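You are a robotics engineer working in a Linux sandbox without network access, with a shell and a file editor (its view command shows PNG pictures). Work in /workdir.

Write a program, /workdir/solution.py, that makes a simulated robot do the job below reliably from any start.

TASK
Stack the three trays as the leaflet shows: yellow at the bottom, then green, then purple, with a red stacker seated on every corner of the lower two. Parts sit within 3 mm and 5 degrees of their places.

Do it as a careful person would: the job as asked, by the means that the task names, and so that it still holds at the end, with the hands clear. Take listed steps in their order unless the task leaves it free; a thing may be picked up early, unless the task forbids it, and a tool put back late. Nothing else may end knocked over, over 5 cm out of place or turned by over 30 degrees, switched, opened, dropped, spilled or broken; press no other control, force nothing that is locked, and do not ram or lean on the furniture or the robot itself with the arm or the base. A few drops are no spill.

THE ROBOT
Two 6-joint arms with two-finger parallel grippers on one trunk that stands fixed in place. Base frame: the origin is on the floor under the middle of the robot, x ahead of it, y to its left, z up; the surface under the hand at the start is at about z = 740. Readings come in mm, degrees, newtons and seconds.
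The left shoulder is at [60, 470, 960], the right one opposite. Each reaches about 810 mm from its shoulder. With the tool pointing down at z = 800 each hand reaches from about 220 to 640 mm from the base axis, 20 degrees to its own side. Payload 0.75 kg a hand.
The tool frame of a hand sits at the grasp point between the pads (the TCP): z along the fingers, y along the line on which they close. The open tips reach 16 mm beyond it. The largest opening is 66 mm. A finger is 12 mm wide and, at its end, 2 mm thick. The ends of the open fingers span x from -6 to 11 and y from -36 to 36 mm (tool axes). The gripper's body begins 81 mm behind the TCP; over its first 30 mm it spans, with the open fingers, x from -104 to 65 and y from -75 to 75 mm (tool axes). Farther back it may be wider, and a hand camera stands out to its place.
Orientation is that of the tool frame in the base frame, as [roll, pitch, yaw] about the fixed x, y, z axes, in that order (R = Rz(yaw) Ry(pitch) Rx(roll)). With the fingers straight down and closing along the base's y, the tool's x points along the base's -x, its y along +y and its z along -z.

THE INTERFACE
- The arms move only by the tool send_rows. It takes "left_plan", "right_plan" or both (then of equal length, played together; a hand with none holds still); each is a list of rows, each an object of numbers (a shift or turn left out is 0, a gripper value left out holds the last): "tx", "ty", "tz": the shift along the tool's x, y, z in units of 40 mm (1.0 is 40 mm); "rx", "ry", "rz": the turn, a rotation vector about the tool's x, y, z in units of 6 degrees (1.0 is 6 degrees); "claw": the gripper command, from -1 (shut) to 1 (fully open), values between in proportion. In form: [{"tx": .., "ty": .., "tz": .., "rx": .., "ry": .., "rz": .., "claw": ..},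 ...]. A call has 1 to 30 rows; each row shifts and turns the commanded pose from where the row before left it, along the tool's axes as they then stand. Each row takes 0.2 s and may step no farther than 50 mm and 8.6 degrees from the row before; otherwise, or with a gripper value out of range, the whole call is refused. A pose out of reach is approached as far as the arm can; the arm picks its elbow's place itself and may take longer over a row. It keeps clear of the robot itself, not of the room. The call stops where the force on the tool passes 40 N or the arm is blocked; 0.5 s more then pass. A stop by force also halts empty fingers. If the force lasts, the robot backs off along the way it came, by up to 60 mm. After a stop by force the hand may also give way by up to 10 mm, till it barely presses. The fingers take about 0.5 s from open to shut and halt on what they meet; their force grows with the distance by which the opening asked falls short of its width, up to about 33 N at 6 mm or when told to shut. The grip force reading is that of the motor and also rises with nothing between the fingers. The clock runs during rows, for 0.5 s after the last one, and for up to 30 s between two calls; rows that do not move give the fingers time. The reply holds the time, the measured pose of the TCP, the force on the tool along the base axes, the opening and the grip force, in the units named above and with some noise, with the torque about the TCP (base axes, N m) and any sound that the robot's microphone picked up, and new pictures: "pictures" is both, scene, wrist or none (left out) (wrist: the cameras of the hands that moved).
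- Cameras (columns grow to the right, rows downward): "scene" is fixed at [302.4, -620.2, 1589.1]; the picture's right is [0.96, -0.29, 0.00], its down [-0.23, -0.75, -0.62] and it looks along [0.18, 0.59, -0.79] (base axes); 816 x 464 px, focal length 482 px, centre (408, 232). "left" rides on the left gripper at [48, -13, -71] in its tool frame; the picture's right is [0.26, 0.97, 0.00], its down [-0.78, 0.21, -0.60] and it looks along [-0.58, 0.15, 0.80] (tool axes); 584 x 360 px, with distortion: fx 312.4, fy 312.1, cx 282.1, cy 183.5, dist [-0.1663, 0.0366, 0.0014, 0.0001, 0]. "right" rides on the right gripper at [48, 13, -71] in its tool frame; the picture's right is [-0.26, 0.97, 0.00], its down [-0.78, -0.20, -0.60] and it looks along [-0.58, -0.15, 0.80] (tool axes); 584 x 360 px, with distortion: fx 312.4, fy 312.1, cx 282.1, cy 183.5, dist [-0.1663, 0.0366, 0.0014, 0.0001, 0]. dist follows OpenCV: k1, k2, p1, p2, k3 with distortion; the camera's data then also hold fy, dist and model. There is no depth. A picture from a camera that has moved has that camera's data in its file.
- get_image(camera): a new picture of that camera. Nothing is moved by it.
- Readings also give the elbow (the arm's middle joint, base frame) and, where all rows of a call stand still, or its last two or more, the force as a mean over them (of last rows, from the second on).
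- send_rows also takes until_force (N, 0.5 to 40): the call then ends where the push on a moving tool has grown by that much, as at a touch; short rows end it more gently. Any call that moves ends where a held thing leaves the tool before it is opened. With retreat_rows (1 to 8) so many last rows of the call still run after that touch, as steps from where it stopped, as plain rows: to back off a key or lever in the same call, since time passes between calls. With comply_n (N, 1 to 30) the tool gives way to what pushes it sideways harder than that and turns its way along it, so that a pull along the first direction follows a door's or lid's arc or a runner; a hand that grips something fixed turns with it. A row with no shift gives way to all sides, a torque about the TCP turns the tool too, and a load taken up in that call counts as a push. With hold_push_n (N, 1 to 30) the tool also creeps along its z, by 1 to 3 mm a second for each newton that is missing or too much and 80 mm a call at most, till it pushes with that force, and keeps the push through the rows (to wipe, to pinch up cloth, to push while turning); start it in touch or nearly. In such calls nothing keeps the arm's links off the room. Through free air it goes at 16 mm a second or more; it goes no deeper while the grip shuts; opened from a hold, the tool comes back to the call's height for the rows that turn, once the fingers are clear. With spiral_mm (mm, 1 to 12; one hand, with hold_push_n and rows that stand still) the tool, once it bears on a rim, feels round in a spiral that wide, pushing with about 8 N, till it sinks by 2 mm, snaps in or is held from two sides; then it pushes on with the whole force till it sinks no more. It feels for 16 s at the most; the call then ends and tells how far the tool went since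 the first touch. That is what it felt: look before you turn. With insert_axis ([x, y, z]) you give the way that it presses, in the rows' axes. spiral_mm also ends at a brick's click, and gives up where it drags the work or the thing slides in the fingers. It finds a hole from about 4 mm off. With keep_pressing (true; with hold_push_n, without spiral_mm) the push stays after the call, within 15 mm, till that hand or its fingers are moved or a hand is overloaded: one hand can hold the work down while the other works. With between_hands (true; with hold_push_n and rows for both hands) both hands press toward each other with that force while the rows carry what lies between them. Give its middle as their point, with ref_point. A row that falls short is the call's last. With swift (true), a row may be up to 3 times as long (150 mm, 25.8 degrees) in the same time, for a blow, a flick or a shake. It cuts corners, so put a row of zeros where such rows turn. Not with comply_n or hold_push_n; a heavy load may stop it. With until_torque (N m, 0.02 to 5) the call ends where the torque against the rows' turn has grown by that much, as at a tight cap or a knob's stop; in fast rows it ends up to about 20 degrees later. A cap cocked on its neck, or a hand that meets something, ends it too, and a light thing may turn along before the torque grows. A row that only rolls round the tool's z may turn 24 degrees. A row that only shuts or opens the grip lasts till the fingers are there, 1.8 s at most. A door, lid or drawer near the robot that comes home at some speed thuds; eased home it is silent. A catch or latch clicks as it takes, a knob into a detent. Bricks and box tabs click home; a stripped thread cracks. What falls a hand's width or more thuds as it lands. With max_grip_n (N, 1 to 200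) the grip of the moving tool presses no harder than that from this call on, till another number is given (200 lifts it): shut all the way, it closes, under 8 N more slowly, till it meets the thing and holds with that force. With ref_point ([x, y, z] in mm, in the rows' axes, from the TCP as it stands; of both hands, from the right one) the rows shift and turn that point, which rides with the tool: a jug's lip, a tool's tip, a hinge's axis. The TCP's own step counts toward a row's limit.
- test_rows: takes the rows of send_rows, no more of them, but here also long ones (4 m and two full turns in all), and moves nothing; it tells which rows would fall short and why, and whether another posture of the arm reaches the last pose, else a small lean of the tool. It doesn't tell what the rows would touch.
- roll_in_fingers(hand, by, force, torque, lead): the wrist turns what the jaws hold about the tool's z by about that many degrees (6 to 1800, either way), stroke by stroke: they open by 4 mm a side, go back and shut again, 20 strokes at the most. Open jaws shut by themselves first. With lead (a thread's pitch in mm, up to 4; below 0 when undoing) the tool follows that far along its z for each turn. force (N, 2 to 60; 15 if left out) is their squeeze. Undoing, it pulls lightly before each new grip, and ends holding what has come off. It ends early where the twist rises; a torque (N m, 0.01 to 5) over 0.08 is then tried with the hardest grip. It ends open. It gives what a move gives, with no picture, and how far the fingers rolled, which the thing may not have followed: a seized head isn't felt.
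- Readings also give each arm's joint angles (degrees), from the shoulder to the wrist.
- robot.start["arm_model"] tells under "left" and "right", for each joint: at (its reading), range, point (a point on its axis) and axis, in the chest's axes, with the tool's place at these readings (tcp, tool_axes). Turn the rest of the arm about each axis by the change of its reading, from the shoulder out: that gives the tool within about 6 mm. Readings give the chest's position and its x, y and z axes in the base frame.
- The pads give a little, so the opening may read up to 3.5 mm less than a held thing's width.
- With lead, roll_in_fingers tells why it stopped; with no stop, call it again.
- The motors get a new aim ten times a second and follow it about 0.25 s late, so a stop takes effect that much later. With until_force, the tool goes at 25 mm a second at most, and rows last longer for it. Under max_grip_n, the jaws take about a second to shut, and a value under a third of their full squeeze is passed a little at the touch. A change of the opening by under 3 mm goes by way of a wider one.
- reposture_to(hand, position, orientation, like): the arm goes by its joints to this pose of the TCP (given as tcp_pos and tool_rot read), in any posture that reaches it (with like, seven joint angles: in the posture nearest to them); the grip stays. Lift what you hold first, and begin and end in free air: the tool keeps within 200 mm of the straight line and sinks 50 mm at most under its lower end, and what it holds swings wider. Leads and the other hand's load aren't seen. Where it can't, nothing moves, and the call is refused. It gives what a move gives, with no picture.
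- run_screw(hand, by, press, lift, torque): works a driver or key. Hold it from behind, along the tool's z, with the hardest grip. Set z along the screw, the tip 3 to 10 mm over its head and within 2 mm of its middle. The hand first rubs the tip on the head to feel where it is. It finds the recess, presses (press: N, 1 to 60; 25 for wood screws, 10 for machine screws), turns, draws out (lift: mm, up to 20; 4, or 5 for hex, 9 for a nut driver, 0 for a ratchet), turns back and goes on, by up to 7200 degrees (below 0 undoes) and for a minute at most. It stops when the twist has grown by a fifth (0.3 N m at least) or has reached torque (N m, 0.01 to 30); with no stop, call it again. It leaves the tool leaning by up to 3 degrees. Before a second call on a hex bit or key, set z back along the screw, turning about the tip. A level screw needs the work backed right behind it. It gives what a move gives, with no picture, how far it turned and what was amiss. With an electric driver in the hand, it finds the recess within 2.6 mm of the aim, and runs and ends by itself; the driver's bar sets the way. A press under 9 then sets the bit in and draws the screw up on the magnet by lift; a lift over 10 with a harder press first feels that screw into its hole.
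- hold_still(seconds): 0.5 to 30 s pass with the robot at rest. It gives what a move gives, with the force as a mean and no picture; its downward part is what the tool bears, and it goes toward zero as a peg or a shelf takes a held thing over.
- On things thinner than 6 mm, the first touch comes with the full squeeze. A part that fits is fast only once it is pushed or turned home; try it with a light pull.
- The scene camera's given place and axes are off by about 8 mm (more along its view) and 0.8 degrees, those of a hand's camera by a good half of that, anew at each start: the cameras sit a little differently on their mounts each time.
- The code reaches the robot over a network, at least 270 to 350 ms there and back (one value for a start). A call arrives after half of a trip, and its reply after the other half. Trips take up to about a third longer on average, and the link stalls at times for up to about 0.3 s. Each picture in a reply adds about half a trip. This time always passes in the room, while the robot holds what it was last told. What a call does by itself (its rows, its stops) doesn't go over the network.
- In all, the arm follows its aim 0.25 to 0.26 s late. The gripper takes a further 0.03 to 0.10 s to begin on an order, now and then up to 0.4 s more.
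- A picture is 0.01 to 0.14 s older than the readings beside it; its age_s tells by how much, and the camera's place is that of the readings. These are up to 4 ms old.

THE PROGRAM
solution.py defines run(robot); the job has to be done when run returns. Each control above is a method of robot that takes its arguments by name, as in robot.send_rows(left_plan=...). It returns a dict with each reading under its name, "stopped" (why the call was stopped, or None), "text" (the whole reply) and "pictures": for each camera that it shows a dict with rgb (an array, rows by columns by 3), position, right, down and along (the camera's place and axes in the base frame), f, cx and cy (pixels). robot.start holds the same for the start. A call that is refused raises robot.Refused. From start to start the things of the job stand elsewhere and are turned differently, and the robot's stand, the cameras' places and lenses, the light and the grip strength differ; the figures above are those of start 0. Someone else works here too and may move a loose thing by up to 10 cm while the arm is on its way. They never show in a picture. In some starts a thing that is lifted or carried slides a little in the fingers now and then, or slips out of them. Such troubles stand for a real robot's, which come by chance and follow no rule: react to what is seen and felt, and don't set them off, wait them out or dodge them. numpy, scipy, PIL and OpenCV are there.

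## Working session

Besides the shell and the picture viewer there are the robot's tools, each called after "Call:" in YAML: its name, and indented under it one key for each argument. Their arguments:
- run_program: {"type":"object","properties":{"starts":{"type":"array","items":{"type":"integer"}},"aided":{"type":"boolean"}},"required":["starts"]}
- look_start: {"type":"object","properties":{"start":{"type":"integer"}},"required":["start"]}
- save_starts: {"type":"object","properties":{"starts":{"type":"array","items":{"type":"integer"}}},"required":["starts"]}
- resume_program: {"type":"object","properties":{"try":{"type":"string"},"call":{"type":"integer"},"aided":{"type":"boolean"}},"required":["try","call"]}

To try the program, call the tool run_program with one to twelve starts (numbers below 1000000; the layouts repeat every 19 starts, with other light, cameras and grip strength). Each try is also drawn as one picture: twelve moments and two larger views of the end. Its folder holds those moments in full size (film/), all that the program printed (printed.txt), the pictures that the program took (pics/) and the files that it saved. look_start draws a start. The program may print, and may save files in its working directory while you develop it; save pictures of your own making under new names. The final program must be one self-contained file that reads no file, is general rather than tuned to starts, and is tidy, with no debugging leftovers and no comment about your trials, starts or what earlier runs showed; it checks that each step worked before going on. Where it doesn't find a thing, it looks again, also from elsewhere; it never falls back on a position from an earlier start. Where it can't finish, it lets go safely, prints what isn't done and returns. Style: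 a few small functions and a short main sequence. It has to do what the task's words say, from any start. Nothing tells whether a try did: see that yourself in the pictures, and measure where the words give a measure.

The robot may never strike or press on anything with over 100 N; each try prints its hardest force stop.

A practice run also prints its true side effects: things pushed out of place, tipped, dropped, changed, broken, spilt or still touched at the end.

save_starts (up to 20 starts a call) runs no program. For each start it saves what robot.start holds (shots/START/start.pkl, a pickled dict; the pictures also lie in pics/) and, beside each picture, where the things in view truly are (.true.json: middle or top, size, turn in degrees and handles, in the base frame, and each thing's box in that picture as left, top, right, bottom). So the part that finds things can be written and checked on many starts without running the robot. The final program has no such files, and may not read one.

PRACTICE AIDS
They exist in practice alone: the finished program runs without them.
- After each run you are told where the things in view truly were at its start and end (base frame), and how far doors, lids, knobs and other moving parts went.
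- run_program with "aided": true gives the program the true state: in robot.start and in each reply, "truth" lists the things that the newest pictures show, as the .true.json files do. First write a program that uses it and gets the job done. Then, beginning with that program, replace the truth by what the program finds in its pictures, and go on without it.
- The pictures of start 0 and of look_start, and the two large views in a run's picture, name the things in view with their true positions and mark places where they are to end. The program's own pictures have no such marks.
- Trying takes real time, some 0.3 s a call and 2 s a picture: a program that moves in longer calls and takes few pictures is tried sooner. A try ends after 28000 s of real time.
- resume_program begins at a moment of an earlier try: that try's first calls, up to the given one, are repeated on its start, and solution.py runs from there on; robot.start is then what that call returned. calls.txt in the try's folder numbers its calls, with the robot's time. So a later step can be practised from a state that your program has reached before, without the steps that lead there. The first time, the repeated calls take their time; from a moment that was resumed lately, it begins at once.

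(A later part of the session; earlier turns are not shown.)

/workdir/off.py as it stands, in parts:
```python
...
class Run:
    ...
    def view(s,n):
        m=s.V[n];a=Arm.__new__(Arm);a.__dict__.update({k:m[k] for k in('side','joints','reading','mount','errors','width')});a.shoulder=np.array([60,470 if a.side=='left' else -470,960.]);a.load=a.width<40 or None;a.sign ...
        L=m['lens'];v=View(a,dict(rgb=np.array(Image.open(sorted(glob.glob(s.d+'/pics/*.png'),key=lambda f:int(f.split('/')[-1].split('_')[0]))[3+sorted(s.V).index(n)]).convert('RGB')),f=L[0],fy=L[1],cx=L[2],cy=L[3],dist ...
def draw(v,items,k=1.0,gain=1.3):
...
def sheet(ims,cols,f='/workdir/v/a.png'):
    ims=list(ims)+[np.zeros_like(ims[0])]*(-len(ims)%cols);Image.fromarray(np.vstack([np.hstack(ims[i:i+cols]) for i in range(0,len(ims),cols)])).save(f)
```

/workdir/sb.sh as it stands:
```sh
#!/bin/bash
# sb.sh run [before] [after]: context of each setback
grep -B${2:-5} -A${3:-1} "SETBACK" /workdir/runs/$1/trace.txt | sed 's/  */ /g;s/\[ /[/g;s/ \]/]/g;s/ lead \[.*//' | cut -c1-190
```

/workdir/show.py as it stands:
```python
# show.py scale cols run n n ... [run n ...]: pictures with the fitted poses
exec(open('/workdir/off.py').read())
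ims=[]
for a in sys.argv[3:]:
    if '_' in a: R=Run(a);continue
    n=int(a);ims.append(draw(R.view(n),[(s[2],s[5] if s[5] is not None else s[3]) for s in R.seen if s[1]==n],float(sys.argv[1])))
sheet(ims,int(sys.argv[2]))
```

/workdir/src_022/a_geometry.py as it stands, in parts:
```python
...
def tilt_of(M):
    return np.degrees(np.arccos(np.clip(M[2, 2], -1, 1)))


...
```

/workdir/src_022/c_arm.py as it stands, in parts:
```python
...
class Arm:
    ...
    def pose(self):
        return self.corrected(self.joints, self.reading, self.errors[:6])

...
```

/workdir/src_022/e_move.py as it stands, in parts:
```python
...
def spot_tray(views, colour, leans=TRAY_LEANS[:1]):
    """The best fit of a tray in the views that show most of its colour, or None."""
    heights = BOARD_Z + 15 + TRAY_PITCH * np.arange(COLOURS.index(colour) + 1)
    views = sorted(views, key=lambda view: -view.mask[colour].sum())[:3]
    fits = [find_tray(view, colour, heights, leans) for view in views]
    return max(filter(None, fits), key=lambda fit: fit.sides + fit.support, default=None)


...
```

```bash
cd /workdir && cat runs/023_*/out.txt
```

```text
0 (0.2, 0.5) dz-2.1 lead0.5 [w2.8 d8.5 t0] [w2.8 d11.5 t2] [w2.8 d12.7 t2] [w3.0 d12.7 t3] [w3.2 d15.5 t5]
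16 (0.2, 0.5) dz-2.0 lead0.4 [w2.8 d9.3 t0] [w3.0 d12.4 t3] [w3.0 d13.0 t3] [w3.0 d13.6 t4] [w3.7 d11.8 t9]
-16 (0.2, 0.5) dz0.2 lead1.1 [w2.8 d8.8 t0] [w3.0 d11.1 t2] [w3.0 d11.1 t3] [w3.0 d11.5 t3] stopped in row 1 (left hand): the held thing left the tool; 
16 (0.5, 1.5) dz-1.6 lead3.1 stopped in row 1 (left hand): the force on the tool passed i
-16 (0.5, 1.5) stopped in row 2 (left hand): the force on the tool passed i
8 (0.5, 1.5) dz-2.0 lead3.1 [w5.1 d8.8 t0] [w2.8 d11.2 t2] [w3.0 d11.9 t2] [w3.0 d13.1 t3] [w3.7 d19.6 t7]
-8 (0.5, 1.5) dz-1.2 lead3.3 stopped in row 1 (left hand): the force on the tool passed i
0 (0.5, 1.5) stopped in row 3 (left hand): the force on the tool passed i
0 (0.2, 0.5) dz0.6 lead1.2 [w2.9 d9.5 t0] [w2.8 d11.3 t1] [w2.8 d11.4 t1] [w2.8 d11.4 t2] [w2.8 d11.1 t2]
16 (0.2, 0.5) dz-0.2 lead1.1 [w2.8 d9.4 t0] [w2.8 d11.6 t2] [w2.8 d12.1 t2] [w2.8 d12.0 t2] [w2.8 d12.2 t2]
-16 (0.2, 0.5) dz3.6 lead1.7 [w3.5 d8.9 t0] [w2.8 d8.9 t1] [w2.8 d9.2 t1] [w2.8 d9.1 t1] [w2.8 d9.0 t1]
16 (0.5, 1.5) stopped in row 3 (left hand): the force on the tool passed i
-16 (0.5, 1.5) stopped in row 3 (left hand): the force on the tool passed i
8 (0.5, 1.5) stopped in row 3 (left hand): the force on the tool passed i
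-8 (0.5, 1.5) stopped in row 3 (left hand): the force on the tool passed i
0 (0.5, 1.5) stopped in row 3 (left hand): the force on the tool passed i
```

```bash
cd /workdir; ./sb.sh 022_start30 12 0 | tail -14 | cut -c1-170; grep -E "found \[ *6[6-9]" runs/022_start35/trace.txt | cut -c1-100; cat > t19.py <<'X'
exec(open('/workdir/off.py').read())
R=Run('022_start35');r=[r for r in R.R if r[0]=='find' and 500<r[1]<525][0];vs=[R.view(n) for n in r[2]];ims=[]
for v in sorted(vs,key=lambda v:-v.mask['green'].sum())[:3]:
    f=spot_tray([v],'green');print(v.n,f and (f.pose[:3,3],tilt_of(f.pose),f[2:]));ims.append(draw(v,[('tray',f and f.pose)]))
for n in (319,702,928): ims.append(draw(R.view(n),[(s[2],s[5] if s[5] is not None else s[3]) for s in R.seen if s[1]==n]))
sheet(ims,3)
X
python3 t19.py
```

```text
--
 371 691.6 sink 1.4
 372 692.9 fingers 0 2.8
 373 694.7 line [-0.6 0.5 -2.1 0.1 0.2 0.4]
 373 694.7 SEAT_TRAY
 374 696.0 travel right [16 21 100 82 44 93] [1.9 0.4 1.4 0.2 0. -0.3]
 375 697.1 seen yellow tray [537.3 -11.7 764.8] y91.3 t0.7 [-2.3 -1.1 0.6 0.2 0.7 0.] sides 4 sup 1.00 | err [0.2 2.3 -0.2] y-89.0 t0
 375 697.1 sits True [0.7 1.7 0.1 0.1 -0.1 -0.2] sup 0.76 sc 10
 375 697.1 sits True [0.1 0.6 0. 0. 0. 0.1] sup 0.74 sc 8
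 375 697.1 sits True [-0.3 -0.9 -0. 0.2 -0.1 -0.7] sup 0.76 sc 13
 376 701.1 travel left [-47 58 35 -11 75 44] [-1.6 0.8 -2.6 0.1 0.6 -0.1]
 377 702.2 seen green tray [535. -12.6 838.2] y91.5 t6.6 [-0.6 -1.5 -7.2 0.5 6. 0.4] sides 4 sup 0.96 | err [-0.1 2.5 0.3] y-89.0 t7
 378 703.8 STOPPED stopped in row 3 (left hand): the force on the tool passed its limit at 40 N (the readings are from after the stop); the commanded pose is now the meas
 379 704.9 SETBACK stopped in row 3 (left hand): the force on the tool passed its limit at 40 N (the readings are from after the stop); the commanded pose is now the meas
 263  499.8    found [ 676.4 -149.1  761. ] y-42.1 t90.8 sup 0.73 lead 66
 314  598.0    found [ 675.7 -148.7  761.5] y-31.6 t91.0 sup 0.77 lead 50
 360  687.1    found [ 660.  -274.8  780.5] y21.5 t1.0 sup 0.78 lead 60
 519  994.9    found [ 676.  -149.   761.3] y-33.6 t90.7 sup 0.74 lead 62
 576 1102.0    found [ 675.8 -148.6  761.4] y-37.9 t90.8 sup 0.69 lead 52
 637 1214.9    found [688.4 180.5 789.8] y98.0 t1.1 sup 0.72 lead 57
 637 1214.9    found [ 676.3 -148.9  760.6] y-37.3 t90.4 sup 0.73 lead 66
 746 1430.1    found [ 675.8 -149.3  760.3] y-41.2 t90.8 sup 0.75 lead 77
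 805 1549.2    found [ 676.  -148.7  761.5] y-38.3 t91.1 sup 0.76 lead 59
 978 1864.0    found [ 677.9 -149.8  760. ] y-53.8 t91.1 sup 0.62 lead 49
1028 1956.4    found [ 681.6 -135.9  761.7] y-63.6 t90.4 sup 0.76 lead 62
489 None
487 (array([502.68,  11.38, 821.45]), np.float64(2.8390598947700654), (4, np.float64(0.9734848484848485)))
509 (array([508.26,   7.44, 812.06]), np.float64(0.4969948671955896), (3, np.float64(1.0)))
```

View /workdir/v/a.png

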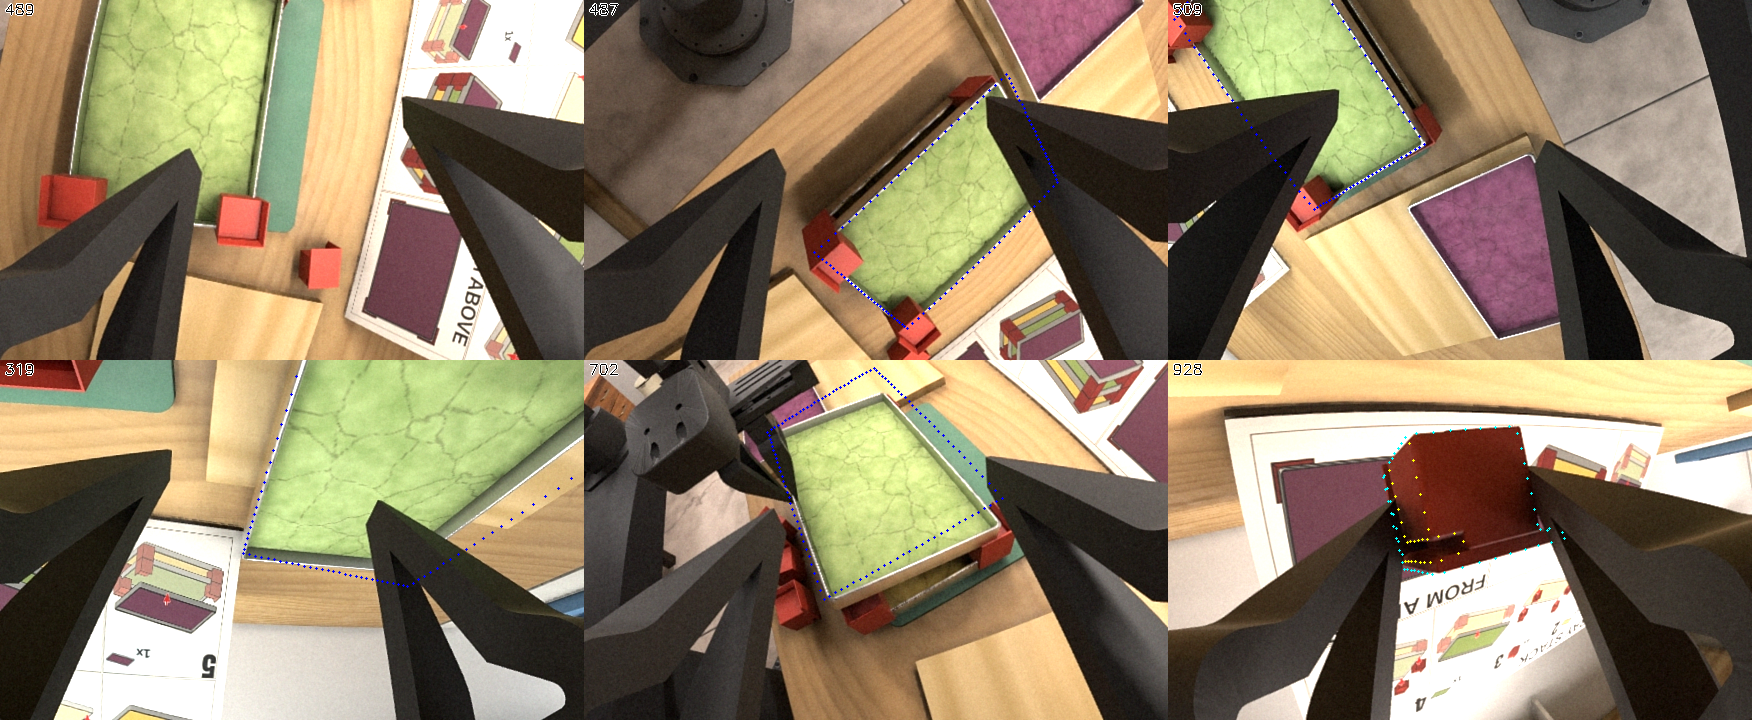

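```bash
cd /workdir && python3 - <<'X'
exec(open('/workdir/off.py').read())
R=Run('022_start30')
for n in (375,376,377,378,379,380):
    r=R.reply[n];print(n,r['left_tcp_pos'],r['left_tool_rot'],r['left_contact_force'],r['left_joint angles'],r['right_contact_force'])
A=[]
for d in sorted(glob.glob('runs/02[12]*')):
    R=Run(d[5:])
    for n,r in R.reply.items():
        for s in('left','right'): A.append((norm(r[s+'_contact_force']),r[s+'_joint angles'][3],int(d[-2:]),n,r[s+'_gripper_width'],*r[s+'_contact_force']))
A=np.array(A)
for lo in(20,30,35,40,50,70,100): 
    m=(A[:,1]>=lo)&(A[:,1]<{20:30,30:35,35:40,40:50,50:70,70:100,100:200}[lo]);print(lo,m.sum(),np.percentile(A[m,0],[50,90,100]) if m.any() else '')
print(A[np.argsort(-A[:,0])[:12]])
X
```

```text
375 [565.7, 235.2, 830.0] [-174.7, 17.9, 122.5] [0.4, 0.6, -9.8] [19.6, 42.0, 0.0, 72.3, 18.3, 56.1, -47.8] [9.9, 2.0, -3.7]
376 [462.9, -8.1, 858.0] [-174.0, 17.5, 100.1] [-18.5, 17.8, -3.2] [45.2, 58.3, 0.0, 35.4, 15.3, 75.7, -38.1] [8.7, 1.5, -4.3]
377 [463.5, -8.8, 858.3] [-174.1, 17.7, 100.0] [-17.1, 17.9, -2.6] [45.2, 58.5, 0.0, 35.1, 15.3, 75.7, -38.1] [8.1, 1.9, -3.1]
378 [460.3, -5.4, 828.1] [-176.9, 17.5, 99.7] [-16.1, 17.3, -1.9] [45.9, 56.3, 0.0, 45.0, 13.5, 66.5, -39.0] [0.1, 1.2, 1.3]
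379 [461.0, -5.8, 827.9] [-176.9, 17.7, 99.7] [13.3, -11.8, -2.4] [45.9, 56.4, 0.0, 44.8, 13.6, 66.4, -39.0] [1.3, 0.6, 0.7]
380 [461.0, -5.6, 827.7] [-176.9, 17.6, 99.7] [11.7, -10.9, -2.9] [45.9, 56.4, 0.0, 44.8, 13.6, 66.4, -39.0] [1.4, 1.9, 1.0]
20 2 [23.88 23.99 24.02]
30 48 [19.1  24.23 26.4 ]
35 226 [16.72 23.52 29.26]
40 1252 [14.23 22.22 30.14]
50 4707 [ 9.85 19.03 36.48]
70 4818 [ 6.98 13.93 21.33]
100 6175 [ 4.55  9.91 28.52]
[[  36.48   52.6    25.     79.      2.9   -18.9   -20.3    23.7 ]
 [  30.14   43.5    23.    220.      2.6    18.4   -23.3    -5.2 ]
 [  29.82   43.7    23.    221.      2.6    18.5   -22.6    -6.  ]
 [  29.26   36.3    35.   1153.      3.7   -16.9    23.1    -6.1 ]
 [  28.52  125.     35.   1097.      2.8    -3.2     3.7    28.1 ]
 [  28.46   60.5    25.    162.      2.6   -13.2   -12.5    21.9 ]
 [  28.41   49.7    25.    184.      2.9   -11.3   -13.5    22.3 ]
 [  28.12   44.9    20.    197.      2.7    16.    -22.3    -6.1 ]
 [  27.81   36.1    35.   1154.      3.7   -16.3    21.6    -6.4 ]
 [  27.64   44.6    20.    195.      2.7    16.    -21.8    -5.7 ]
 [  27.57   47.2    29.    423.      2.5    17.5   -20.9    -4.1 ]
 [  27.56   45.9    31.    255.      2.5    16.6   -21.2    -5.9 ]]
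```

```bash
cd /workdir; awk '$1+0>=915 && $1+0<=1090' runs/022_start35/trace.txt | grep -E "PICK|fingers 0|grip|SETBACK|seen stacker| ok" | sed 's/  */ /g;s/\[ /[/g' | cut -d' ' -f2,4- | cut -c1-170; python3 show.py 0.75 4 022_start35 922 928 980 985
```

```text
919 seat_stacker ok
919 PICK right stacker [676. -148.7 761.5] y-38.3 t91.1 tool [666.6 -155. 771.7] y-143.3 t122.6 to [373. -58. 757.] y-40.0 t90.0 False
921 seen stacker [673.2 -151.4 759.7] y-24.2 t90.8 [-2.8 -2.7 -1.8 0.3 -0.1 1.2] sup 0.56 sc 27 | err [-4.8 -4.4 2.7] y-51.0 t90
926 fingers 0 40.0
928 grip [672.6 -150. 801.2] y-2.3 t90.2 [-1.1 1.8 0.5 0. -0.1 0.4] ['0.53/-11', '0.54/-11', '0.50/-11'] | err [-4.4 -4. 2.2] y161.0 t90
928 SETBACK a pose is out of the right arm's reach
935 SETBACK the stacker does not show in the fingers
935 grip None [0. 0. 0. -0. 0. 0.] ['0.30/-94', '0.25/-95', '0.39/-83'] 
942 set_down ok
944 recover ok
978 PICK right stacker [677.9 -149.8 760. ] y-53.8 t91.1 tool [673.3 -157.1 772.5] y-120.3 t136.1 to [373. 2. 757.] y0.0 t90.0 False
980 seen stacker [676.7 -151.4 759.9] y-60.7 t91.1 [-1.2 -1.6 -0. 0. 0.2 -0.1] sup 0.88 sc 49 | err [-2.3 -4.4 2.9] y-37.0 t90
983 fingers 0 33.4
985 SETBACK the stacker does not show in the fingers
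985 grip None [0. 0. 0. -0. 0. 0.] ['0.25/-74', '0.31/-79', '0.62/29'] 
992 grip [682.3 -137.9 795.9] y140.9 t89.8 [-11.8 1.4 9.3 16. -0.2 19.8] ['0.21/-82', '0.29/-72', '0.66/29'] | err [-4.7 -3.9 2.9] y97.0 t90
992 SETBACK a pose is out of the right arm's reach
994 recover ok
1977.1 right stacker [681.6 -135.9 761.7] y-63.6 t90.4 tool [676.2 -142.8 774.1] y-126.7 t135.4 to [373. 2. 757.] y0.0 t90.0 False
1985.0 stacker [681.4 -137.1 760.2] y-65.0 t90.3 [-0.3 -1.1 -1.5 0.1 0.1 -0.3] sup 0.82 sc 47 | err [-2.6 -4.1 3.2] y-130.0 t90
1991.2 0 33.5
1994.3 [681.8 -136.3 802.4] y-112.5 t90.4 [-0.7 -0.3 0.5 -0.3 -0.6 0.3] ['0.75/53', '0.75/54', '0.75/56'] | err [-2.2 -4.3 2.4] y-156.0 t90
1999.8 [372.9 1.5 791.2] y8.1 t89.3 [0.1 0.3 -0.1 -0.1 -0.3 0.1] ['0.71/23', '0.74/25', '0.74/24'] | err [-2.1 -1.5 0.2] y119.0 t90
2006.4 ok
2006.4 left stacker [373.2 0.5 757.4] y-78.1 t89.9 tool [375.6 0.6 772.4] y179.8 t179.6 to [373. 62. 757.] y-140.0 t90.0 False
2014.6 stacker [373.2 1.2 758. ] y-107.5 t90.2 [0. 0.7 0.6 -0.1 0.3 0.3] sup 0.61 sc 25 | err [-1.8 -1.8 1. ] y-126.0 t90
2021.9 0 33.4
2025.0 [372.4 1.3 804.3] y-103.9 t90.1 [1. -0.2 -2.7 0.2 0.2 -0.1] ['0.65/37', '0.66/35', '0.66/36'] | err [-2.6 -1.7 2.3] y-38.0 t90
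2031.2 [373. 61. 790.3] y90.0 t90.2 [-0.1 0.1 0.5 0.1 0.2 -0.2] ['0.71/29', '0.72/34', '0.73/44'] | err [-2. -1. 1.3] y-148.0 t89
2039.5 ok
2039.5 left stacker [371.3 64.5 758.8] y134.1 t90.0 tool [364.6 58.7 771.2] y-140.8 t135.0 to [445. 112.6 820.2] y-89.2 t0.6 True
2047.1 stacker [370.3 63.8 758.6] y140.1 t89.9 [-1. -0.7 -0.2 -0.2 -0.1 -0.4] sup 0.64 sc 0 | err [-2.7 -2.2 1.6] y93.0 t90
2052.5 0 33.4
2055.4 [369.7 66.5 803.3] y114.7 t90.2 [-1. 0.3 -2.7 0.1 0.3 -0.2] ['0.83/9', '0.83/10', '0.81/11'] | err [-2.3 -1.5 1.3] y121.0 t90
2060.7 [446. 157.8 868. ] y-89.4 t1.3 [0.1 -0.2 -0.1 0.1 0.2 0.1] ['0.84/53', '0.84/52', '0.81/58'] | err [-2. -1.2 2. ] y-89.0 t2
2064.2 [445. 111.1 834.9] y-88.6 t1.3 [0. -0.1 0. 0.1 0.1 0.1] ['0.72/43', '0.72/43', '0.73/51'] | err [-2. -1.9 1.9] y-88.0 t1
2078.9 ok
2086.7 left purple tray [435.9 305.2 774.8] y88.4 t0.3 tool [362.2 307.1 781.3] y88.3 t171.9 to [509. 6. 852.9] y90.8 t0.0 TrueTraceback (most recent call last):
  File "/workdir/show.py", line 6, in <module>
    n=int(a);ims.append(draw(R.view(n),[(s[2],s[5] if s[5] is not None else s[3]) for s in R.seen if s[1]==n],float(sys.argv[1])))
                             ~~~~~~^^^
  File "<string>", line 10, in view
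KeyError: 922
```

```bash
cd /workdir && cat build.sh && wc -l src/*.py && cat src/a_geometry.py src/b_vision.py
```

```text
#!/bin/bash
# build.sh [final]
cd /workdir; cat src/*.py > solution.py
[ "$1" = final ] || cat >> solution.py <<'X'


import sys; sys.path.insert(0, '/workdir'); import dev; dev.instrument(globals())
X
python3 -m py_compile solution.py && wc -l solution.py
  156 src/a_geometry.py
  398 src/b_vision.py
  194 src/c_arm.py
  242 src/d_plan.py
  202 src/e_move.py
  304 src/f_job.py
 1496 total
"""Stack three trays (yellow, green, purple) with a red stacker on each corner of the lower two.

Poses are 4x4 matrices in mm and angles are degrees. A tray's frame lies in the middle of its
rim, x along its length. A stacker's frame lies in its middle, with its fence at -x and -y.
"""
from collections import namedtuple
from contextlib import suppress
from copy import copy
from itertools import product

import cv2
import numpy as np
from numpy.linalg import inv, norm

TABLE_Z, MAT_Z, BOARD_Z = 740.0, 745.0, 755.0
MAT_SIZE = (270, 190)
TRAY_SIZE = (240, 150, 20)
RIM = (118.7, 73.7)             # half length and width of the rim's centre line
SEAT_INSET = 11.3               # from that line inward to the middle of a seated stacker
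SEAT_RISE = 12.5                # from the rim up to the middle of a seated stacker
MOUTH = 12.0                    # so high above its place, a stacker or a tray is about to enter it
TRAY_PITCH = 44.0               # from rim to rim in the stack
WORK_MIDDLE = (500, 0)          # of the space that both hands reach
WIDE_OPEN = 66.0
COLOURS = ("yellow", "green", "purple")


class Setback(Exception):
    """A step did not go as planned: look again before going on."""


class Unreachable(Setback):
    """The arm cannot get there; nothing has moved."""


class Moved(Setback):
    """A thing was seen somewhat off its place: plan anew, but there is no need to search."""


# ---------------------------------------------------------------- geometry

def turn(axis, angle):
    """Rotation about x (0), y (1) or z (2), as a pose; the angle may be an array."""
    a = np.radians(angle)
    i, j = (axis + 1) % 3, (axis + 2) % 3
    M = np.tile(np.eye(4), np.shape(a) + (1, 1))
    M[..., i, i] = M[..., j, j] = np.cos(a)
    M[..., j, i], M[..., i, j] = np.sin(a), -np.sin(a)
    return M


def shift(x=0.0, y=0.0, z=0.0):
    M = np.eye(4)
    M[:3, 3] = x, y, z
    return M


def twist(v):
    """Pose from a shift and a rotation vector."""
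    M = shift(*v[:3])
    M[:3, :3] = cv2.Rodrigues(np.radians(np.array(v[3:], float)))[0]
    return M


def untwist(M):
    R = M[:3, :3]
    small = np.array([R[2, 1] - R[1, 2], R[0, 2] - R[2, 0], R[1, 0] - R[0, 1]]) / 2
    vector = small if np.trace(R) > 2.9999 else cv2.Rodrigues(R.copy())[0].ravel()
    return np.r_[M[:3, 3], np.degrees(vector)]


def nudged(M, v):
    """M shifted along the base axes and turned about its own origin."""
    N = twist(v) @ M
    N[:3, 3] = M[:3, 3] + v[:3]
    return N


def gap(A, B):
    """The nudge that takes pose A to pose B."""
    return np.r_[B[:3, 3] - A[:3, 3], untwist(B @ inv(A))[3:]]


def apart(A, B):
    return norm(A[:3, 3] - B[:3, 3])


def act(M, points):
    return points @ np.swapaxes(M[..., :3, :3], -1, -2) + M[..., None, :3, 3]


def unit(v):
    return v / (norm(v, axis=-1, keepdims=True) + 1e-9)


def yaw_of(M):
    return np.degrees(np.arctan2(M[1, 0], M[0, 0]))


def tilt_of(M):
    return np.degrees(np.arccos(np.clip(M[2, 2], -1, 1)))


def flat(M):
    return shift(*M[:3, 3]) @ turn(2, yaw_of(M))


def facing(tray, like):
    """A tray is the same after half a turn: the one of its two frames that is nearer to like."""
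    return tray if tray[:3, 0] @ like[:3, 0] >= 0 else tray @ turn(2, 180)


def jacobian(f, x, step=1e-2):
    here = f(x)
    return np.array([(f(x + d) - here) / step for d in np.eye(len(x)) * step]).T


# ---------------------------------------------------------------- kinematics

UPPER_ARM, FOREARM, HAND = (59.55, 300.0), 300.0, 199.75
JOINT_LOW = np.array([-100, -60, 26, -168, -98, -168])
JOINT_HIGH = np.array([100, 67, 165, 168, 118, 168])
DOWN = np.diag([-1.0, 1, -1, 1])


def forward(shoulder, q):
    """Tool pose for joint angles (any number of sets)."""
    a, b, c, d, e, f = np.moveaxis(q, -1, 0)
    return (shift(*shoulder) @ turn(2, a) @ turn(1, b) @ shift(UPPER_ARM[0], 0, UPPER_ARM[1])
            @ turn(1, c - 90) @ shift(FOREARM) @ turn(0, d) @ turn(1, e) @ turn(0, f)
            @ shift(HAND) @ turn(1, 90))


def inverse(shoulder, M):
    """Both wrist postures (first axis) that reach the tool poses M; nan where out of reach."""
    x, y, z = np.moveaxis(M[..., :3, 3] - HAND * M[..., :3, 2] - shoulder, -1, 0)
    upper, d = np.hypot(*UPPER_ARM), np.sqrt(x * x + y * y + z * z)
    d = np.where(d < upper + FOREARM, d, np.nan)
    slope = np.arctan2(np.hypot(x, y), z)
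    raised = np.arccos((upper ** 2 + d * d - FOREARM ** 2) / (2 * upper * d))
    dropped = np.arccos((FOREARM ** 2 + d * d - upper ** 2) / (2 * FOREARM * d))
    a = np.degrees(np.arctan2(y, x))
    b = np.degrees(slope - raised - np.arctan2(*UPPER_ARM))
    c = np.degrees(slope + dropped) - b
    W = turn(1, 90 - b - c) @ turn(2, -a) @ M @ turn(1, -90)
    wrists = [np.degrees([np.arctan2(s * W[..., 1, 0], -s * W[..., 2, 0]),
                          s * np.arccos(np.clip(W[..., 0, 0], -1, 1)),
                          np.arctan2(s * W[..., 0, 1], s * W[..., 0, 2])]) for s in (1, -1)]
    return np.array([np.stack([a, b, c, *wrist], -1) for wrist in wrists])


def tool_reading(reply, side):
    roll, pitch, yaw = reply[side + "_tool_rot"]
    return shift(*reply[side + "_tcp_pos"]) @ turn(2, yaw) @ turn(1, pitch) @ turn(0, roll)


# ---------------------------------------------------------------- pictures

FINGER = np.array([(x, y, z) for xs, ys, z in (((-3, 8), (0, 2), 16), ((-25, 22), (4, 28), -40),
                                               ((-30, 24), (8, 45), -55), ((-30, 20), (20, 70), -75))
                   for x in xs for y in ys])


def sample(image, pixels, outside=0):
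    flat = np.clip(pixels, -99, 9999).astype("f4").reshape(-1, pixels.shape[-2], 2)
    values = cv2.remap(image.astype("f4", copy=False), flat, None, cv2.INTER_LINEAR,
                       borderValue=outside)
    return values.reshape(pixels.shape[:-1] + image.shape[2:])


def grown(mask, by):
    return cv2.dilate(mask.astype("u1"), np.ones((2 * by + 1,) * 2, "u1")) > 0


def colour_masks(rgb):
    smooth = cv2.GaussianBlur(rgb.astype("f4"), (0, 0), 1.0)
    hue, sat, value = cv2.split(cv2.cvtColor(smooth, cv2.COLOR_RGB2HSV))
    hue = (hue + 90) % 360 - 90

    def band(low, high, least_sat, least_value):
        return (hue > low) & (hue < high) & (sat > least_sat) & (value > least_value)

    black = ((value < 135) & (value * sat < 22)) | (value < 30)
    return {"yellow": band(36, 60, 0.38, 70) & (hue + 40 * sat > 59),
            "green": band(60, 98, 0.28, 35), "purple": band(-55, -6, 0.27, 28),
            "red": band(-6, 17, 0.45, 30), "mat": band(105, 175, 0.14, 35),
            "black": grown(~grown(~black, 2), 2)}


class View:
    """A picture from a hand camera, with the arm's readings at that moment."""

    def __init__(self, arm, picture):
        self.arm, self.joints, self.reading = arm, arm.joints, arm.reading
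        self.rgb = picture["rgb"]
        self.lens = [picture[k] for k in ("f", "fy", "cx", "cy")] + list(picture["dist"][:4])
        self.mask = colour_masks(self.rgb)
        self.camera = self.camera_with(arm.errors)
        left, right = (self.outline(act(arm.pose, (FINGER + [0, arm.width / 2, 0]) * [1, k, 1])) for k in (1, -1))
        self.blind = grown(self.mask["black"] & grown(left | right, 3), 2)
        if arm.load:
            self.blind &= ~grown(self.mask["red"], 5)
        self.blind[:3] = self.blind[-3:] = self.blind[:, :3] = self.blind[:, -3:] = True

    def camera_with(self, errors):
        """The camera's pose, given the errors of the six joints and of the camera's mount."""
        tool = self.arm.corrected(self.joints, self.reading, errors[:6])
        return tool @ self.arm.mount @ twist(errors[6:])

    def project(self, points):
        fx, fy, cx, cy, k1, k2, p1, p2 = self.lens
        X = (points - self.camera[:3, 3]) @ self.camera[:3, :3]
        x, y = np.moveaxis(X[..., :2] / np.maximum(X[..., 2:], 1), -1, 0)
        r = np.minimum(x * x + y * y, 2.5)
        k = 1 + k1 * r + k2 * r * r
        return np.stack([fx * (x * k + 2 * p1 * x * y + p2 * (r + 2 * x * x)) + cx,
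                         fy * (y * k + 2 * p2 * x * y + p1 * (r + 2 * y * y)) + cy], -1)

    def outline(self, points):
        """Mask of the convex body with these points."""
        hull = cv2.convexHull(np.clip(self.project(points), -4000, 4000).astype("i4"))
        return cv2.fillConvexPoly(np.zeros(self.rgb.shape[:2], "u1"), hull, 1) > 0

    def across(self, points, directions):
        """For points on edges: pixel, direction across the edge as seen, pixel step for 1 mm."""
        normals = unit(np.cross(points - self.camera[:3, 3], directions))
        pixels = self.project(points)
        return pixels, normals, self.project(points + normals) - pixels


def peak_offset(left, middle, right):
    return np.clip(0.5 * (left - right) / np.minimum(left - 2 * middle + right, -1e-6), -1, 1)


# ---------------------------------------------------------------- seeing trays and the mat

CELL = 4
PLAN_GRID = np.moveaxis(np.mgrid[160:880:CELL, -680:680:CELL, 0:1], 0, -1)[:, :, 0].astype("f4")
RIM_CORNERS = np.array([(x * RIM[0], y * RIM[1], -0.4)
                        for x, y in ((1, 1), (-1, 1), (-1, -1), (1, -1))])
TrayFit = namedtuple("TrayFit", "pose information sides support")


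def plan_map(view, colour, z, unknown=()):
    """The plane at height z from above: 1 where it shows the colour, -1 where not, 0 if unseen."""
    image = np.where(view.mask[colour], 1, -1) * ~view.blind
    for other in unknown:
        image[grown(view.mask[other], 6) & (image < 0)] = 0
    return sample(image, view.project(PLAN_GRID + [0, 0, z]))


def best_rectangle(plan, size, z, step=4):
    """Pose of the rectangle that covers most of a plan map, and the share it finds filled."""
    count, labels, stats, _ = cv2.connectedComponentsWithStats((plan > 0.2).astype("u1"))
    if count < 2:
        return None, 0.0
    left, top, width, height, _ = stats[1 + stats[1:, 4].argmax()]
    window = np.s_[max(top - 40, 0):top + height + 40, max(left - 40, 0):left + width + 40]
    x, y = np.mgrid[-42:43, -42:43] * CELL
    found = []
    for yaw in range(0, 180, step):
        c, s = turn(2, yaw)[:2, 0]
        inside = np.minimum(size[0] / 2 - abs(c * x + s * y), size[1] / 2 - abs(c * y - s * x))
        kernel = np.clip(inside / CELL + 0.5, 0, 1).astype("f4")
        filled = cv2.filter2D(plan[window], -1, kernel / kernel.sum(),
                              borderType=cv2.BORDER_CONSTANT)
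        place = PLAN_GRID[window].reshape(-1, 3)[filled.argmax()]
        found.append((shift(*place[:2], z) @ turn(2, yaw), filled.max()))
    return max(found, key=lambda item: item[1])


def trace_rim(view, white, hidden, a, b, reach):
    """Find the bright rim within reach (mm) of the line a-b.

    Gives rows of (point, normal, offset, pixels per mm) and the number of points in view."""
    t = np.arange(6, norm(b - a) - 6, 1.6) / norm(b - a)
    points = a + (b - a) * t[:, None]
    pixels, normals, steps = view.across(points, b - a)
    scale = np.clip(norm(steps, axis=1), 0.2, 20)
    offsets = np.linspace(-reach, reach, 49)
    strip = pixels[:, None] + offsets[:, None] * steps[:, None]
    flank = (np.hypot(2.2 / scale, 2.3)[:, None] * steps)[:, None]
    middle, left, right = (cv2.GaussianBlur(sample(white, strip + k * flank), (15, 1), 12 / reach) for k in (0, -1, 1))
    shown = sum(sample(hidden, strip + k * flank, 1) for k in (0, -0.6, 0.6)) == 0
    ridge = (middle - (left + right) / 2 - abs(left - right) / 4) * shown
    ends, each = np.arange(4, 45, 2), np.arange(len(t))
    lines = np.rint(ends[:, None, None] * (1 - t) + ends[:, None] * t).astype(int).reshape(-1, len(t))
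    line = lines[np.tanh(np.maximum(ridge, 0))[each, lines].sum(1).argmax()]
    near = line[:, None] + np.arange(-3, 4)
    top = near[each, ridge[each[:, None], near].argmax(1)]
    below, at, above = (ridge[each, top + k] for k in (-1, 0, 1))
    good = (at > 0.07) & (at >= below) & (at >= above) & (below != 0) & (above != 0)
    offset = offsets[top] + peak_offset(below, at, above) * reach / 24
    in_view = (good | shown[each[:, None], near].all(1)).sum()
    return np.c_[points, normals, offset, scale][good & (good.sum() > 0.4 * in_view)], in_view


def edge_rows(points, normals, centre):
    """How far edge points move along their normals when their body is nudged."""
    return np.concatenate([normals, np.radians(np.cross(points - centre, normals))], -1)


def fit_tray(view, guess, reaches=(14, 6, 4), doubt=(10, 10, 10, 4, 4, 4)):
    """Refine a tray's pose on its rim; doubt says how far the guess may be off."""
    white = np.log(cv2.GaussianBlur(view.rgb.astype("f4"), (0, 0), 0.8).min(2) + 15)
    hidden = (view.blind | grown(~grown(~view.mask["red"], 3), 4)).astype("f4")
    pose, prior = guess, np.diag(1 / np.square(doubt, dtype=float))
    for reach in reaches:
        corners = act(pose, RIM_CORNERS)
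        traces = [trace_rim(view, white, hidden, corners[i - 1], corners[i], reach) for i in range(4)]
        marks = np.vstack([found for found, _ in traces])
        rows, offsets = edge_rows(marks[:, :3], marks[:, 3:6], pose[:3, 3]), marks[:, 6]
        step = np.zeros(6)
        for width in (reach, reach / 2, reach / 4, reach / 8):
            weights = 0.6 / (1 + 1 / marks[:, 7] ** 2) / (1 + ((offsets - rows @ step) / width) ** 2)
            information = rows.T * weights @ rows
            step = np.linalg.solve(information + prior,
                                   rows.T * weights @ offsets + prior @ gap(pose, guess))
        pose = nudged(pose, step)
    agreeing = (abs(offsets - rows @ step) < 0.9).sum()
    return TrayFit(pose, information, sum(len(found) > 7 for found, _ in traces),
                   agreeing / max(sum(count for _, count in traces), 30))


def find_tray(view, colour, heights, leans):
    """Search one view for a tray whose rim is near one of the heights and leans."""
    fits = []
    for z in heights if view.mask[colour].sum() > 3000 else ():
        pose, filled = best_rectangle(plan_map(view, colour, z - 6), (232, 142), z)
        if filled > 0.4:
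            fits += [fit_tray(view, pose @ lean, (18, 10, 5, 4)) for lean in leans]
    fits = [fit for fit in fits if fit.sides >= 3 and fit.support > 0.7
            and sample(view.mask[colour], view.project(act(fit.pose, TRAY.balls[:, :3]))).mean() > 0.4]
    return max(fits, key=lambda fit: fit.sides + fit.support, default=None)


def find_mat(views):
    plan = sum(plan_map(view, "mat", MAT_Z, ("yellow", "red")) for view in views)
    pose, filled = best_rectangle(np.clip(plan, -0.5, 1), MAT_SIZE, MAT_Z, step=2)
    return pose if filled > 0.05 else None


def calibrate(arms, sightings):
    """Find the joint and camera errors with which all sightings of each tray agree.

    A sighting is (view, colour, fit). Gives the misfit of each, in standard deviations."""
    first = {}
    for _, colour, fit in sightings:
        first.setdefault(colour, shift(*fit.pose[:2, 3], MAT_Z + TRAY_SIZE[2]) @ turn(2, yaw_of(fit.pose)))
    doubt = np.array(([1.5] * 3 + [2.5] * 3 + [4] * 3 + [0.25] * 3) * 2
                     + [99, 99, 1, 0.5, 0.5, 99] + [99, 99, 30, 9, 9, 99] * 2)
    terms = []
    for view, colour, fit in sightings:
        spread = inv(fit.information + 1e-4 * np.eye(6)) + np.diag([0.4] * 3 + [0.15] * 3) ** 2
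        terms.append((view, colour, inv(view.camera) @ facing(fit.pose, first[colour]),
                      inv(np.linalg.cholesky(spread))))

    def misfits(x):
        errors, moves = dict(zip(arms, x[:24].reshape(2, 12))), dict(zip(COLOURS, x[24:].reshape(3, 6)))
        return np.concatenate([scale @ gap(view.camera_with(errors[view.arm]) @ seen,
                                           nudged(first[colour], moves[colour]))
                               for view, colour, seen, scale in terms])

    x = np.zeros(len(doubt))
    for width in (999, 30, 8, 4, 3):
        rows, off = jacobian(misfits, x), misfits(x)
        weights = np.repeat(1 / (1 + (norm(off.reshape(-1, 6), axis=1) / width) ** 2), 6)
        x -= np.linalg.solve(rows.T * weights @ rows + np.diag(doubt ** -2.0),
                             rows.T * weights @ off + x / doubt ** 2)
    for arm, errors in zip(arms, x[:24].reshape(2, 12)):
        arm.errors = errors
    return norm(misfits(x).reshape(-1, 6), axis=1)


# ---------------------------------------------------------------- seeing stackers

# Section through a stacker: fence, deck, inner block, slot and outer wall.
SECTION = [(-17, -21.5), (-17, 21.2), (-13.3, 16), (-13.3, 10.5), (17, 10.5), (17, -20.8),
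           (-8.4, -20.8), (-8.4, -12.5), (-13.3, -12.5), (-14.2, -21.5)]
STACKER_BLOCKS = np.array([[(-17, -17, -12.5), (17, 17, 10.5)], [(-8.4, -8.4, -20.8), (17, 17, 0)],
                           [(-17, -17, -21.5), (-13.6, 17, 16)], [(-17, -17, -21.5), (17, -13.6, 16)],
                           [(-17, -17, 0), (-16.3, 17, 21.2)], [(-17, -17, 0), (17, -16.3, 21.2)],
                           [(-17, -17, 0), (-15.1, 17, 18.6)], [(-17, -17, 0), (17, -15.1, 18.6)]], "f4")
RESTING_FACES = np.array([np.eye(4), turn(0, 90), turn(0, -90), turn(1, 90), turn(1, -90), turn(0, 180)])
CUBE_TURNS = np.array([shift(z=-5) @ face @ turn(2, yaw) @ shift(z=5)
                       for face in RESTING_FACES for yaw in (0, 90, 180, 270)])
StackerFit = namedtuple("StackerFit", "pose score support lead")


def stacker_edges(spacing=4.5):
    """Points along all edges of a stacker, and the edges' directions."""
    lines = set()
    for (u, z), (v, w) in zip(SECTION, SECTION[1:]):
        lines |= {((u, 17, z), (v, 17, w)), ((17, u, z), (17, v, w))}
    for u, z in SECTION:
        if u < 17 and z != -12.5:
            lines |= {((u, u, z), (u, 17, z)), ((u, u, z), (17, u, z))}
    points, directions = [], []
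    for a, b in np.array(sorted(lines)):
        count = max(1, round(norm(b - a) / spacing))
        points += [a + (b - a) * (i + 0.5) / count for i in range(count)]
        directions += [unit(b - a)] * count
    return np.array(points), np.array(directions)


EDGE_POINTS, EDGE_DIRECTIONS = stacker_edges()


def first_hit(eyes, points):
    """How far (mm) before the points the lines of sight enter a stacker; -inf for a miss."""
    rays = unit(points - eyes).astype("f4") + 1e-7
    a, b = ((STACKER_BLOCKS[:, k].T[..., None, None] - np.moveaxis(points, -1, 0)[:, None].astype("f4"))
            / np.moveaxis(rays, -1, 0)[:, None] for k in (0, 1))
    enter, leave = np.minimum(a, b).max(0), np.maximum(a, b).min(0)
    return np.where(enter < leave, -enter, -np.inf).max(0)


def edge_kinds(view, poses):
    """Which edge points show in the view, and on which side (if any) the outline has its red."""
    eyes = act(inv(poses), view.camera[None, :3, 3])
    normals = unit(np.cross(EDGE_POINTS - eyes, EDGE_DIRECTIONS))
    one, other = (first_hit(eyes, EDGE_POINTS + k * normals) for k in (0.9, -0.9))
    side = np.isfinite(one).astype(int) - np.isfinite(other)
    return first_hit(eyes, EDGE_POINTS + 0 * normals) < 1.5, side


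def red_edges(view):
    """Image of the gradients of redness (outlines), of shade within red (creases), and of sight."""
    r, g, _ = cv2.split(cv2.GaussianBlur(view.rgb.astype("f4"), (0, 0), 0.8))
    red, redness = view.mask["red"], r - 1.4 * g
    near = np.ones((7, 7), "u1")
    contrast = cv2.dilate(redness, near) - cv2.erode(redness, near) + 8
    layers = []
    for image, gain in ((redness, 4 * (grown(red, 3) & grown(~red, 3)) / contrast),
                        (np.log(r + g + 20), 14 * ~grown(~red, 2))):
        layers += [cv2.Sobel(image, -1, i, 1 - i) / 8 * gain * ~view.blind for i in (1, 0)]
    return np.dstack(layers).astype("f4")


def match_edges(view, edges, poses, kinds, reach):
    """Match each pose's edge points within reach (mm).

    Gives their rows, offsets, strengths and pixels per mm, how well each shows and which lack red."""
    shown, side = kinds
    points, directions = act(poses, EDGE_POINTS), EDGE_DIRECTIONS @ poses[:, :3, :3].swapaxes(1, 2)
    pixels, normals, steps = view.across(points, directions)
    offsets = np.linspace(-reach, reach, 13)
    strip = sample(edges, pixels[..., None, :] + offsets[:, None] * steps[..., None, :])
    x, y = np.moveaxis(unit(steps)[..., None, :].astype("f4"), -1, 0)
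    crease = abs(strip[..., 2] * x + strip[..., 3] * y) - abs(strip[..., 2] * y - strip[..., 3] * x)
    outline = (side[..., None] * (strip[..., 0] * x + strip[..., 1] * y)
               - abs(strip[..., 0] * y - strip[..., 1] * x))
    answer = np.maximum(outline, 0) + np.tanh(np.maximum(crease, 0)) * np.where(side, 0.4, 1)[..., None]
    top = 1 + (answer * (1 - 0.6 * (offsets / reach) ** 2))[..., 1:-1].argmax(-1)[..., None]
    below, at, above = (np.take_along_axis(answer, top + k, -1)[..., 0] for k in (-1, 0, 1))
    offset = offsets[top[..., 0]] + peak_offset(below, at, above) * reach / 6
    length = norm(np.cross(unit(points - view.camera[:3, 3]), directions), axis=-1)
    shown = shown * (sample(view.blind, pixels, 1) == 0) * np.minimum(1.3 * length, 1)
    strength = np.clip(at * 2.2 - 0.2, 0, 1) * shown * np.where(side, 1, min(3 / reach, 1) ** 2)
    bare = shown * (sample(view.mask["red"], pixels + 1.5 * side[..., None] * steps) == 0)
    return (edge_rows(points, normals, poses[:, None, :3, 3]), offset, strength,
            np.clip(norm(steps, axis=-1), 0.3, 3), shown, bare)


def fit_stackers(views, guesses, reaches, doubt=(8, 8, 8, 15, 15, 15), frame=np.eye(4)):
    """Refine many guesses of one stacker's pose on the edges in the views; best fit first.

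    doubt says how far the guesses may be off, along and about the axes of the frame."""
    edges, poses = [red_edges(view) for view in views], np.array(guesses)
    axes = np.kron(np.eye(2), frame[:3, :3]) / doubt
    prior, moved = axes @ axes.T, np.zeros((len(poses), 6))
    for turn_number, reach in enumerate(reaches):
        if turn_number % 2 == 0:
            kinds = [edge_kinds(view, poses) for view in views]
        matches = [match_edges(*each, poses, kind, reach) for *each, kind in zip(views, edges, kinds)]
        rows, offsets, strength, scale, shown, bare = (np.concatenate(part, 1) for part in zip(*matches))
        left = offsets
        for width in (reach / 2, reach / 4):
            weighted = rows.swapaxes(1, 2) * (strength * scale ** 2 / (1 + (left / width) ** 2))[:, None]
            steps = np.linalg.solve(weighted @ rows + prior,
                                    weighted @ offsets[..., None] - prior @ moved[..., None])
            left = offsets - (rows @ steps)[..., 0]
        moved += steps[..., 0]
        poses = np.array([nudged(pose, step) for pose, step in zip(poses, steps[..., 0])])
    outline = np.concatenate([side != 0 for _, side in kinds], 1) * shown
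    agreeing = strength * np.exp(-0.5 * left ** 2 / (0.12 + 0.3 / scale ** 2))
    scores = ((agreeing - 0.25 * shown - 0.45 * outline - bare) * scale).sum(1)
    supports = (agreeing * outline).sum(1) / np.maximum(outline.sum(1), 12)
    return [StackerFit(poses[i], scores[i], supports[i], 0.0) for i in np.argsort(-scores)]


def identify_stacker(views, pose):
    """Tell which way round a roughly known block lies; lead is the margin to the next best way."""
    best, *others = fit_stackers(views, pose @ CUBE_TURNS, (6, 4, 3, 2))
    rivals = [fit.score for fit in others if norm(gap(fit.pose, best.pose)[3:]) > 40]
    return best._replace(lead=best.score - max(rivals))


def aligned(view, pose):
    """The view with its camera shifted by the little that makes it agree on a stacker's place."""
    seen = fit_stackers([view], [pose], (4, 3, 2), (1, 1, 1, 0.1, 0.1, 0.1))[0].pose
    view = copy(view)
    view.camera = shift(*gap(seen, pose)[:3]) @ view.camera
    return view


def locate_stacker(views, point):
    """The full pose of the stacker whose block lies near the point."""
    leans = [np.eye(4)] + [turn(2, a) @ turn(0, 26) @ turn(2, -a) for a in range(0, 360, 60)]
    guesses = [shift(*point) @ lean @ turn(2, yaw + 90 * i) @ shift(z=5)
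               for lean in leans for i, yaw in enumerate(range(0, 90, 18))]
    pose = identify_stacker(views, fit_stackers(views, guesses, (10, 7, 5, 3))[0].pose).pose
    return identify_stacker([aligned(view, pose) for view in views], pose)


def best_views(views, point, count=4):
    """The views that show most of a stacker at the point."""
    ball = point + 15 * np.array(list(product((-1, 0, 1), repeat=3)))
    worth = [sample(view.mask["red"], view.project(ball)).mean() ** 2
             / norm(point - view.camera[:3, 3]) for view in views]
    return [views[i] for i in np.argsort(worth)[::-1][:count] if worth[i] >= 0.3 * max(worth)]


def red_votes(view, points):
    """For each point: up to 1 if a red block could be centred there, -1 if not, 0 if unseen."""
    depth = cv2.distanceTransform((view.mask["red"] | view.blind).astype("u1"), cv2.DIST_L2, 3)
    pixels = view.project(points)
    radius = sample(depth, pixels, 999) * norm(points - view.camera[:3, 3], axis=-1) / view.lens[0]
    vote = np.clip(radius / 9 - 1, -1, 1)
    return np.minimum(vote, sample(view.mask["red"], pixels))


def find_stackers(views):
    """All stackers that the views agree on."""
    views = [view for view in views if view.mask["red"].sum() > 200]
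    places = [np.zeros((0, 3))]
    for z in np.arange(TABLE_Z + 17, TABLE_Z + 110, 7.5):
        plane = PLAN_GRID + [0, 0, z]
        places.append(plane[sum((red_votes(view, plane) for view in views), 0 * plane[..., 0]) > 0.8])
    places, found = np.vstack(places)[:30000], []
    votes = np.array([red_votes(view, places) for view in views] if len(places) else [[0]])
    for _ in range(14):
        if votes.sum(0).max() <= 0.8:
            break
        point = places[votes.sum(0).argmax()]
        fit = locate_stacker(best_views(views, point), point)
        votes[:, norm(places - point, axis=1) < 26] = 0
        if fit.support > 0.45 and all(apart(fit.pose, other.pose) > 28 for other in found):
            found.append(fit)
            for view, vote in zip(views, votes):
                vote[sample(view.outline(act(fit.pose, 1.1 * EDGE_POINTS)), view.project(places)) > 0] = 0
    return found
```

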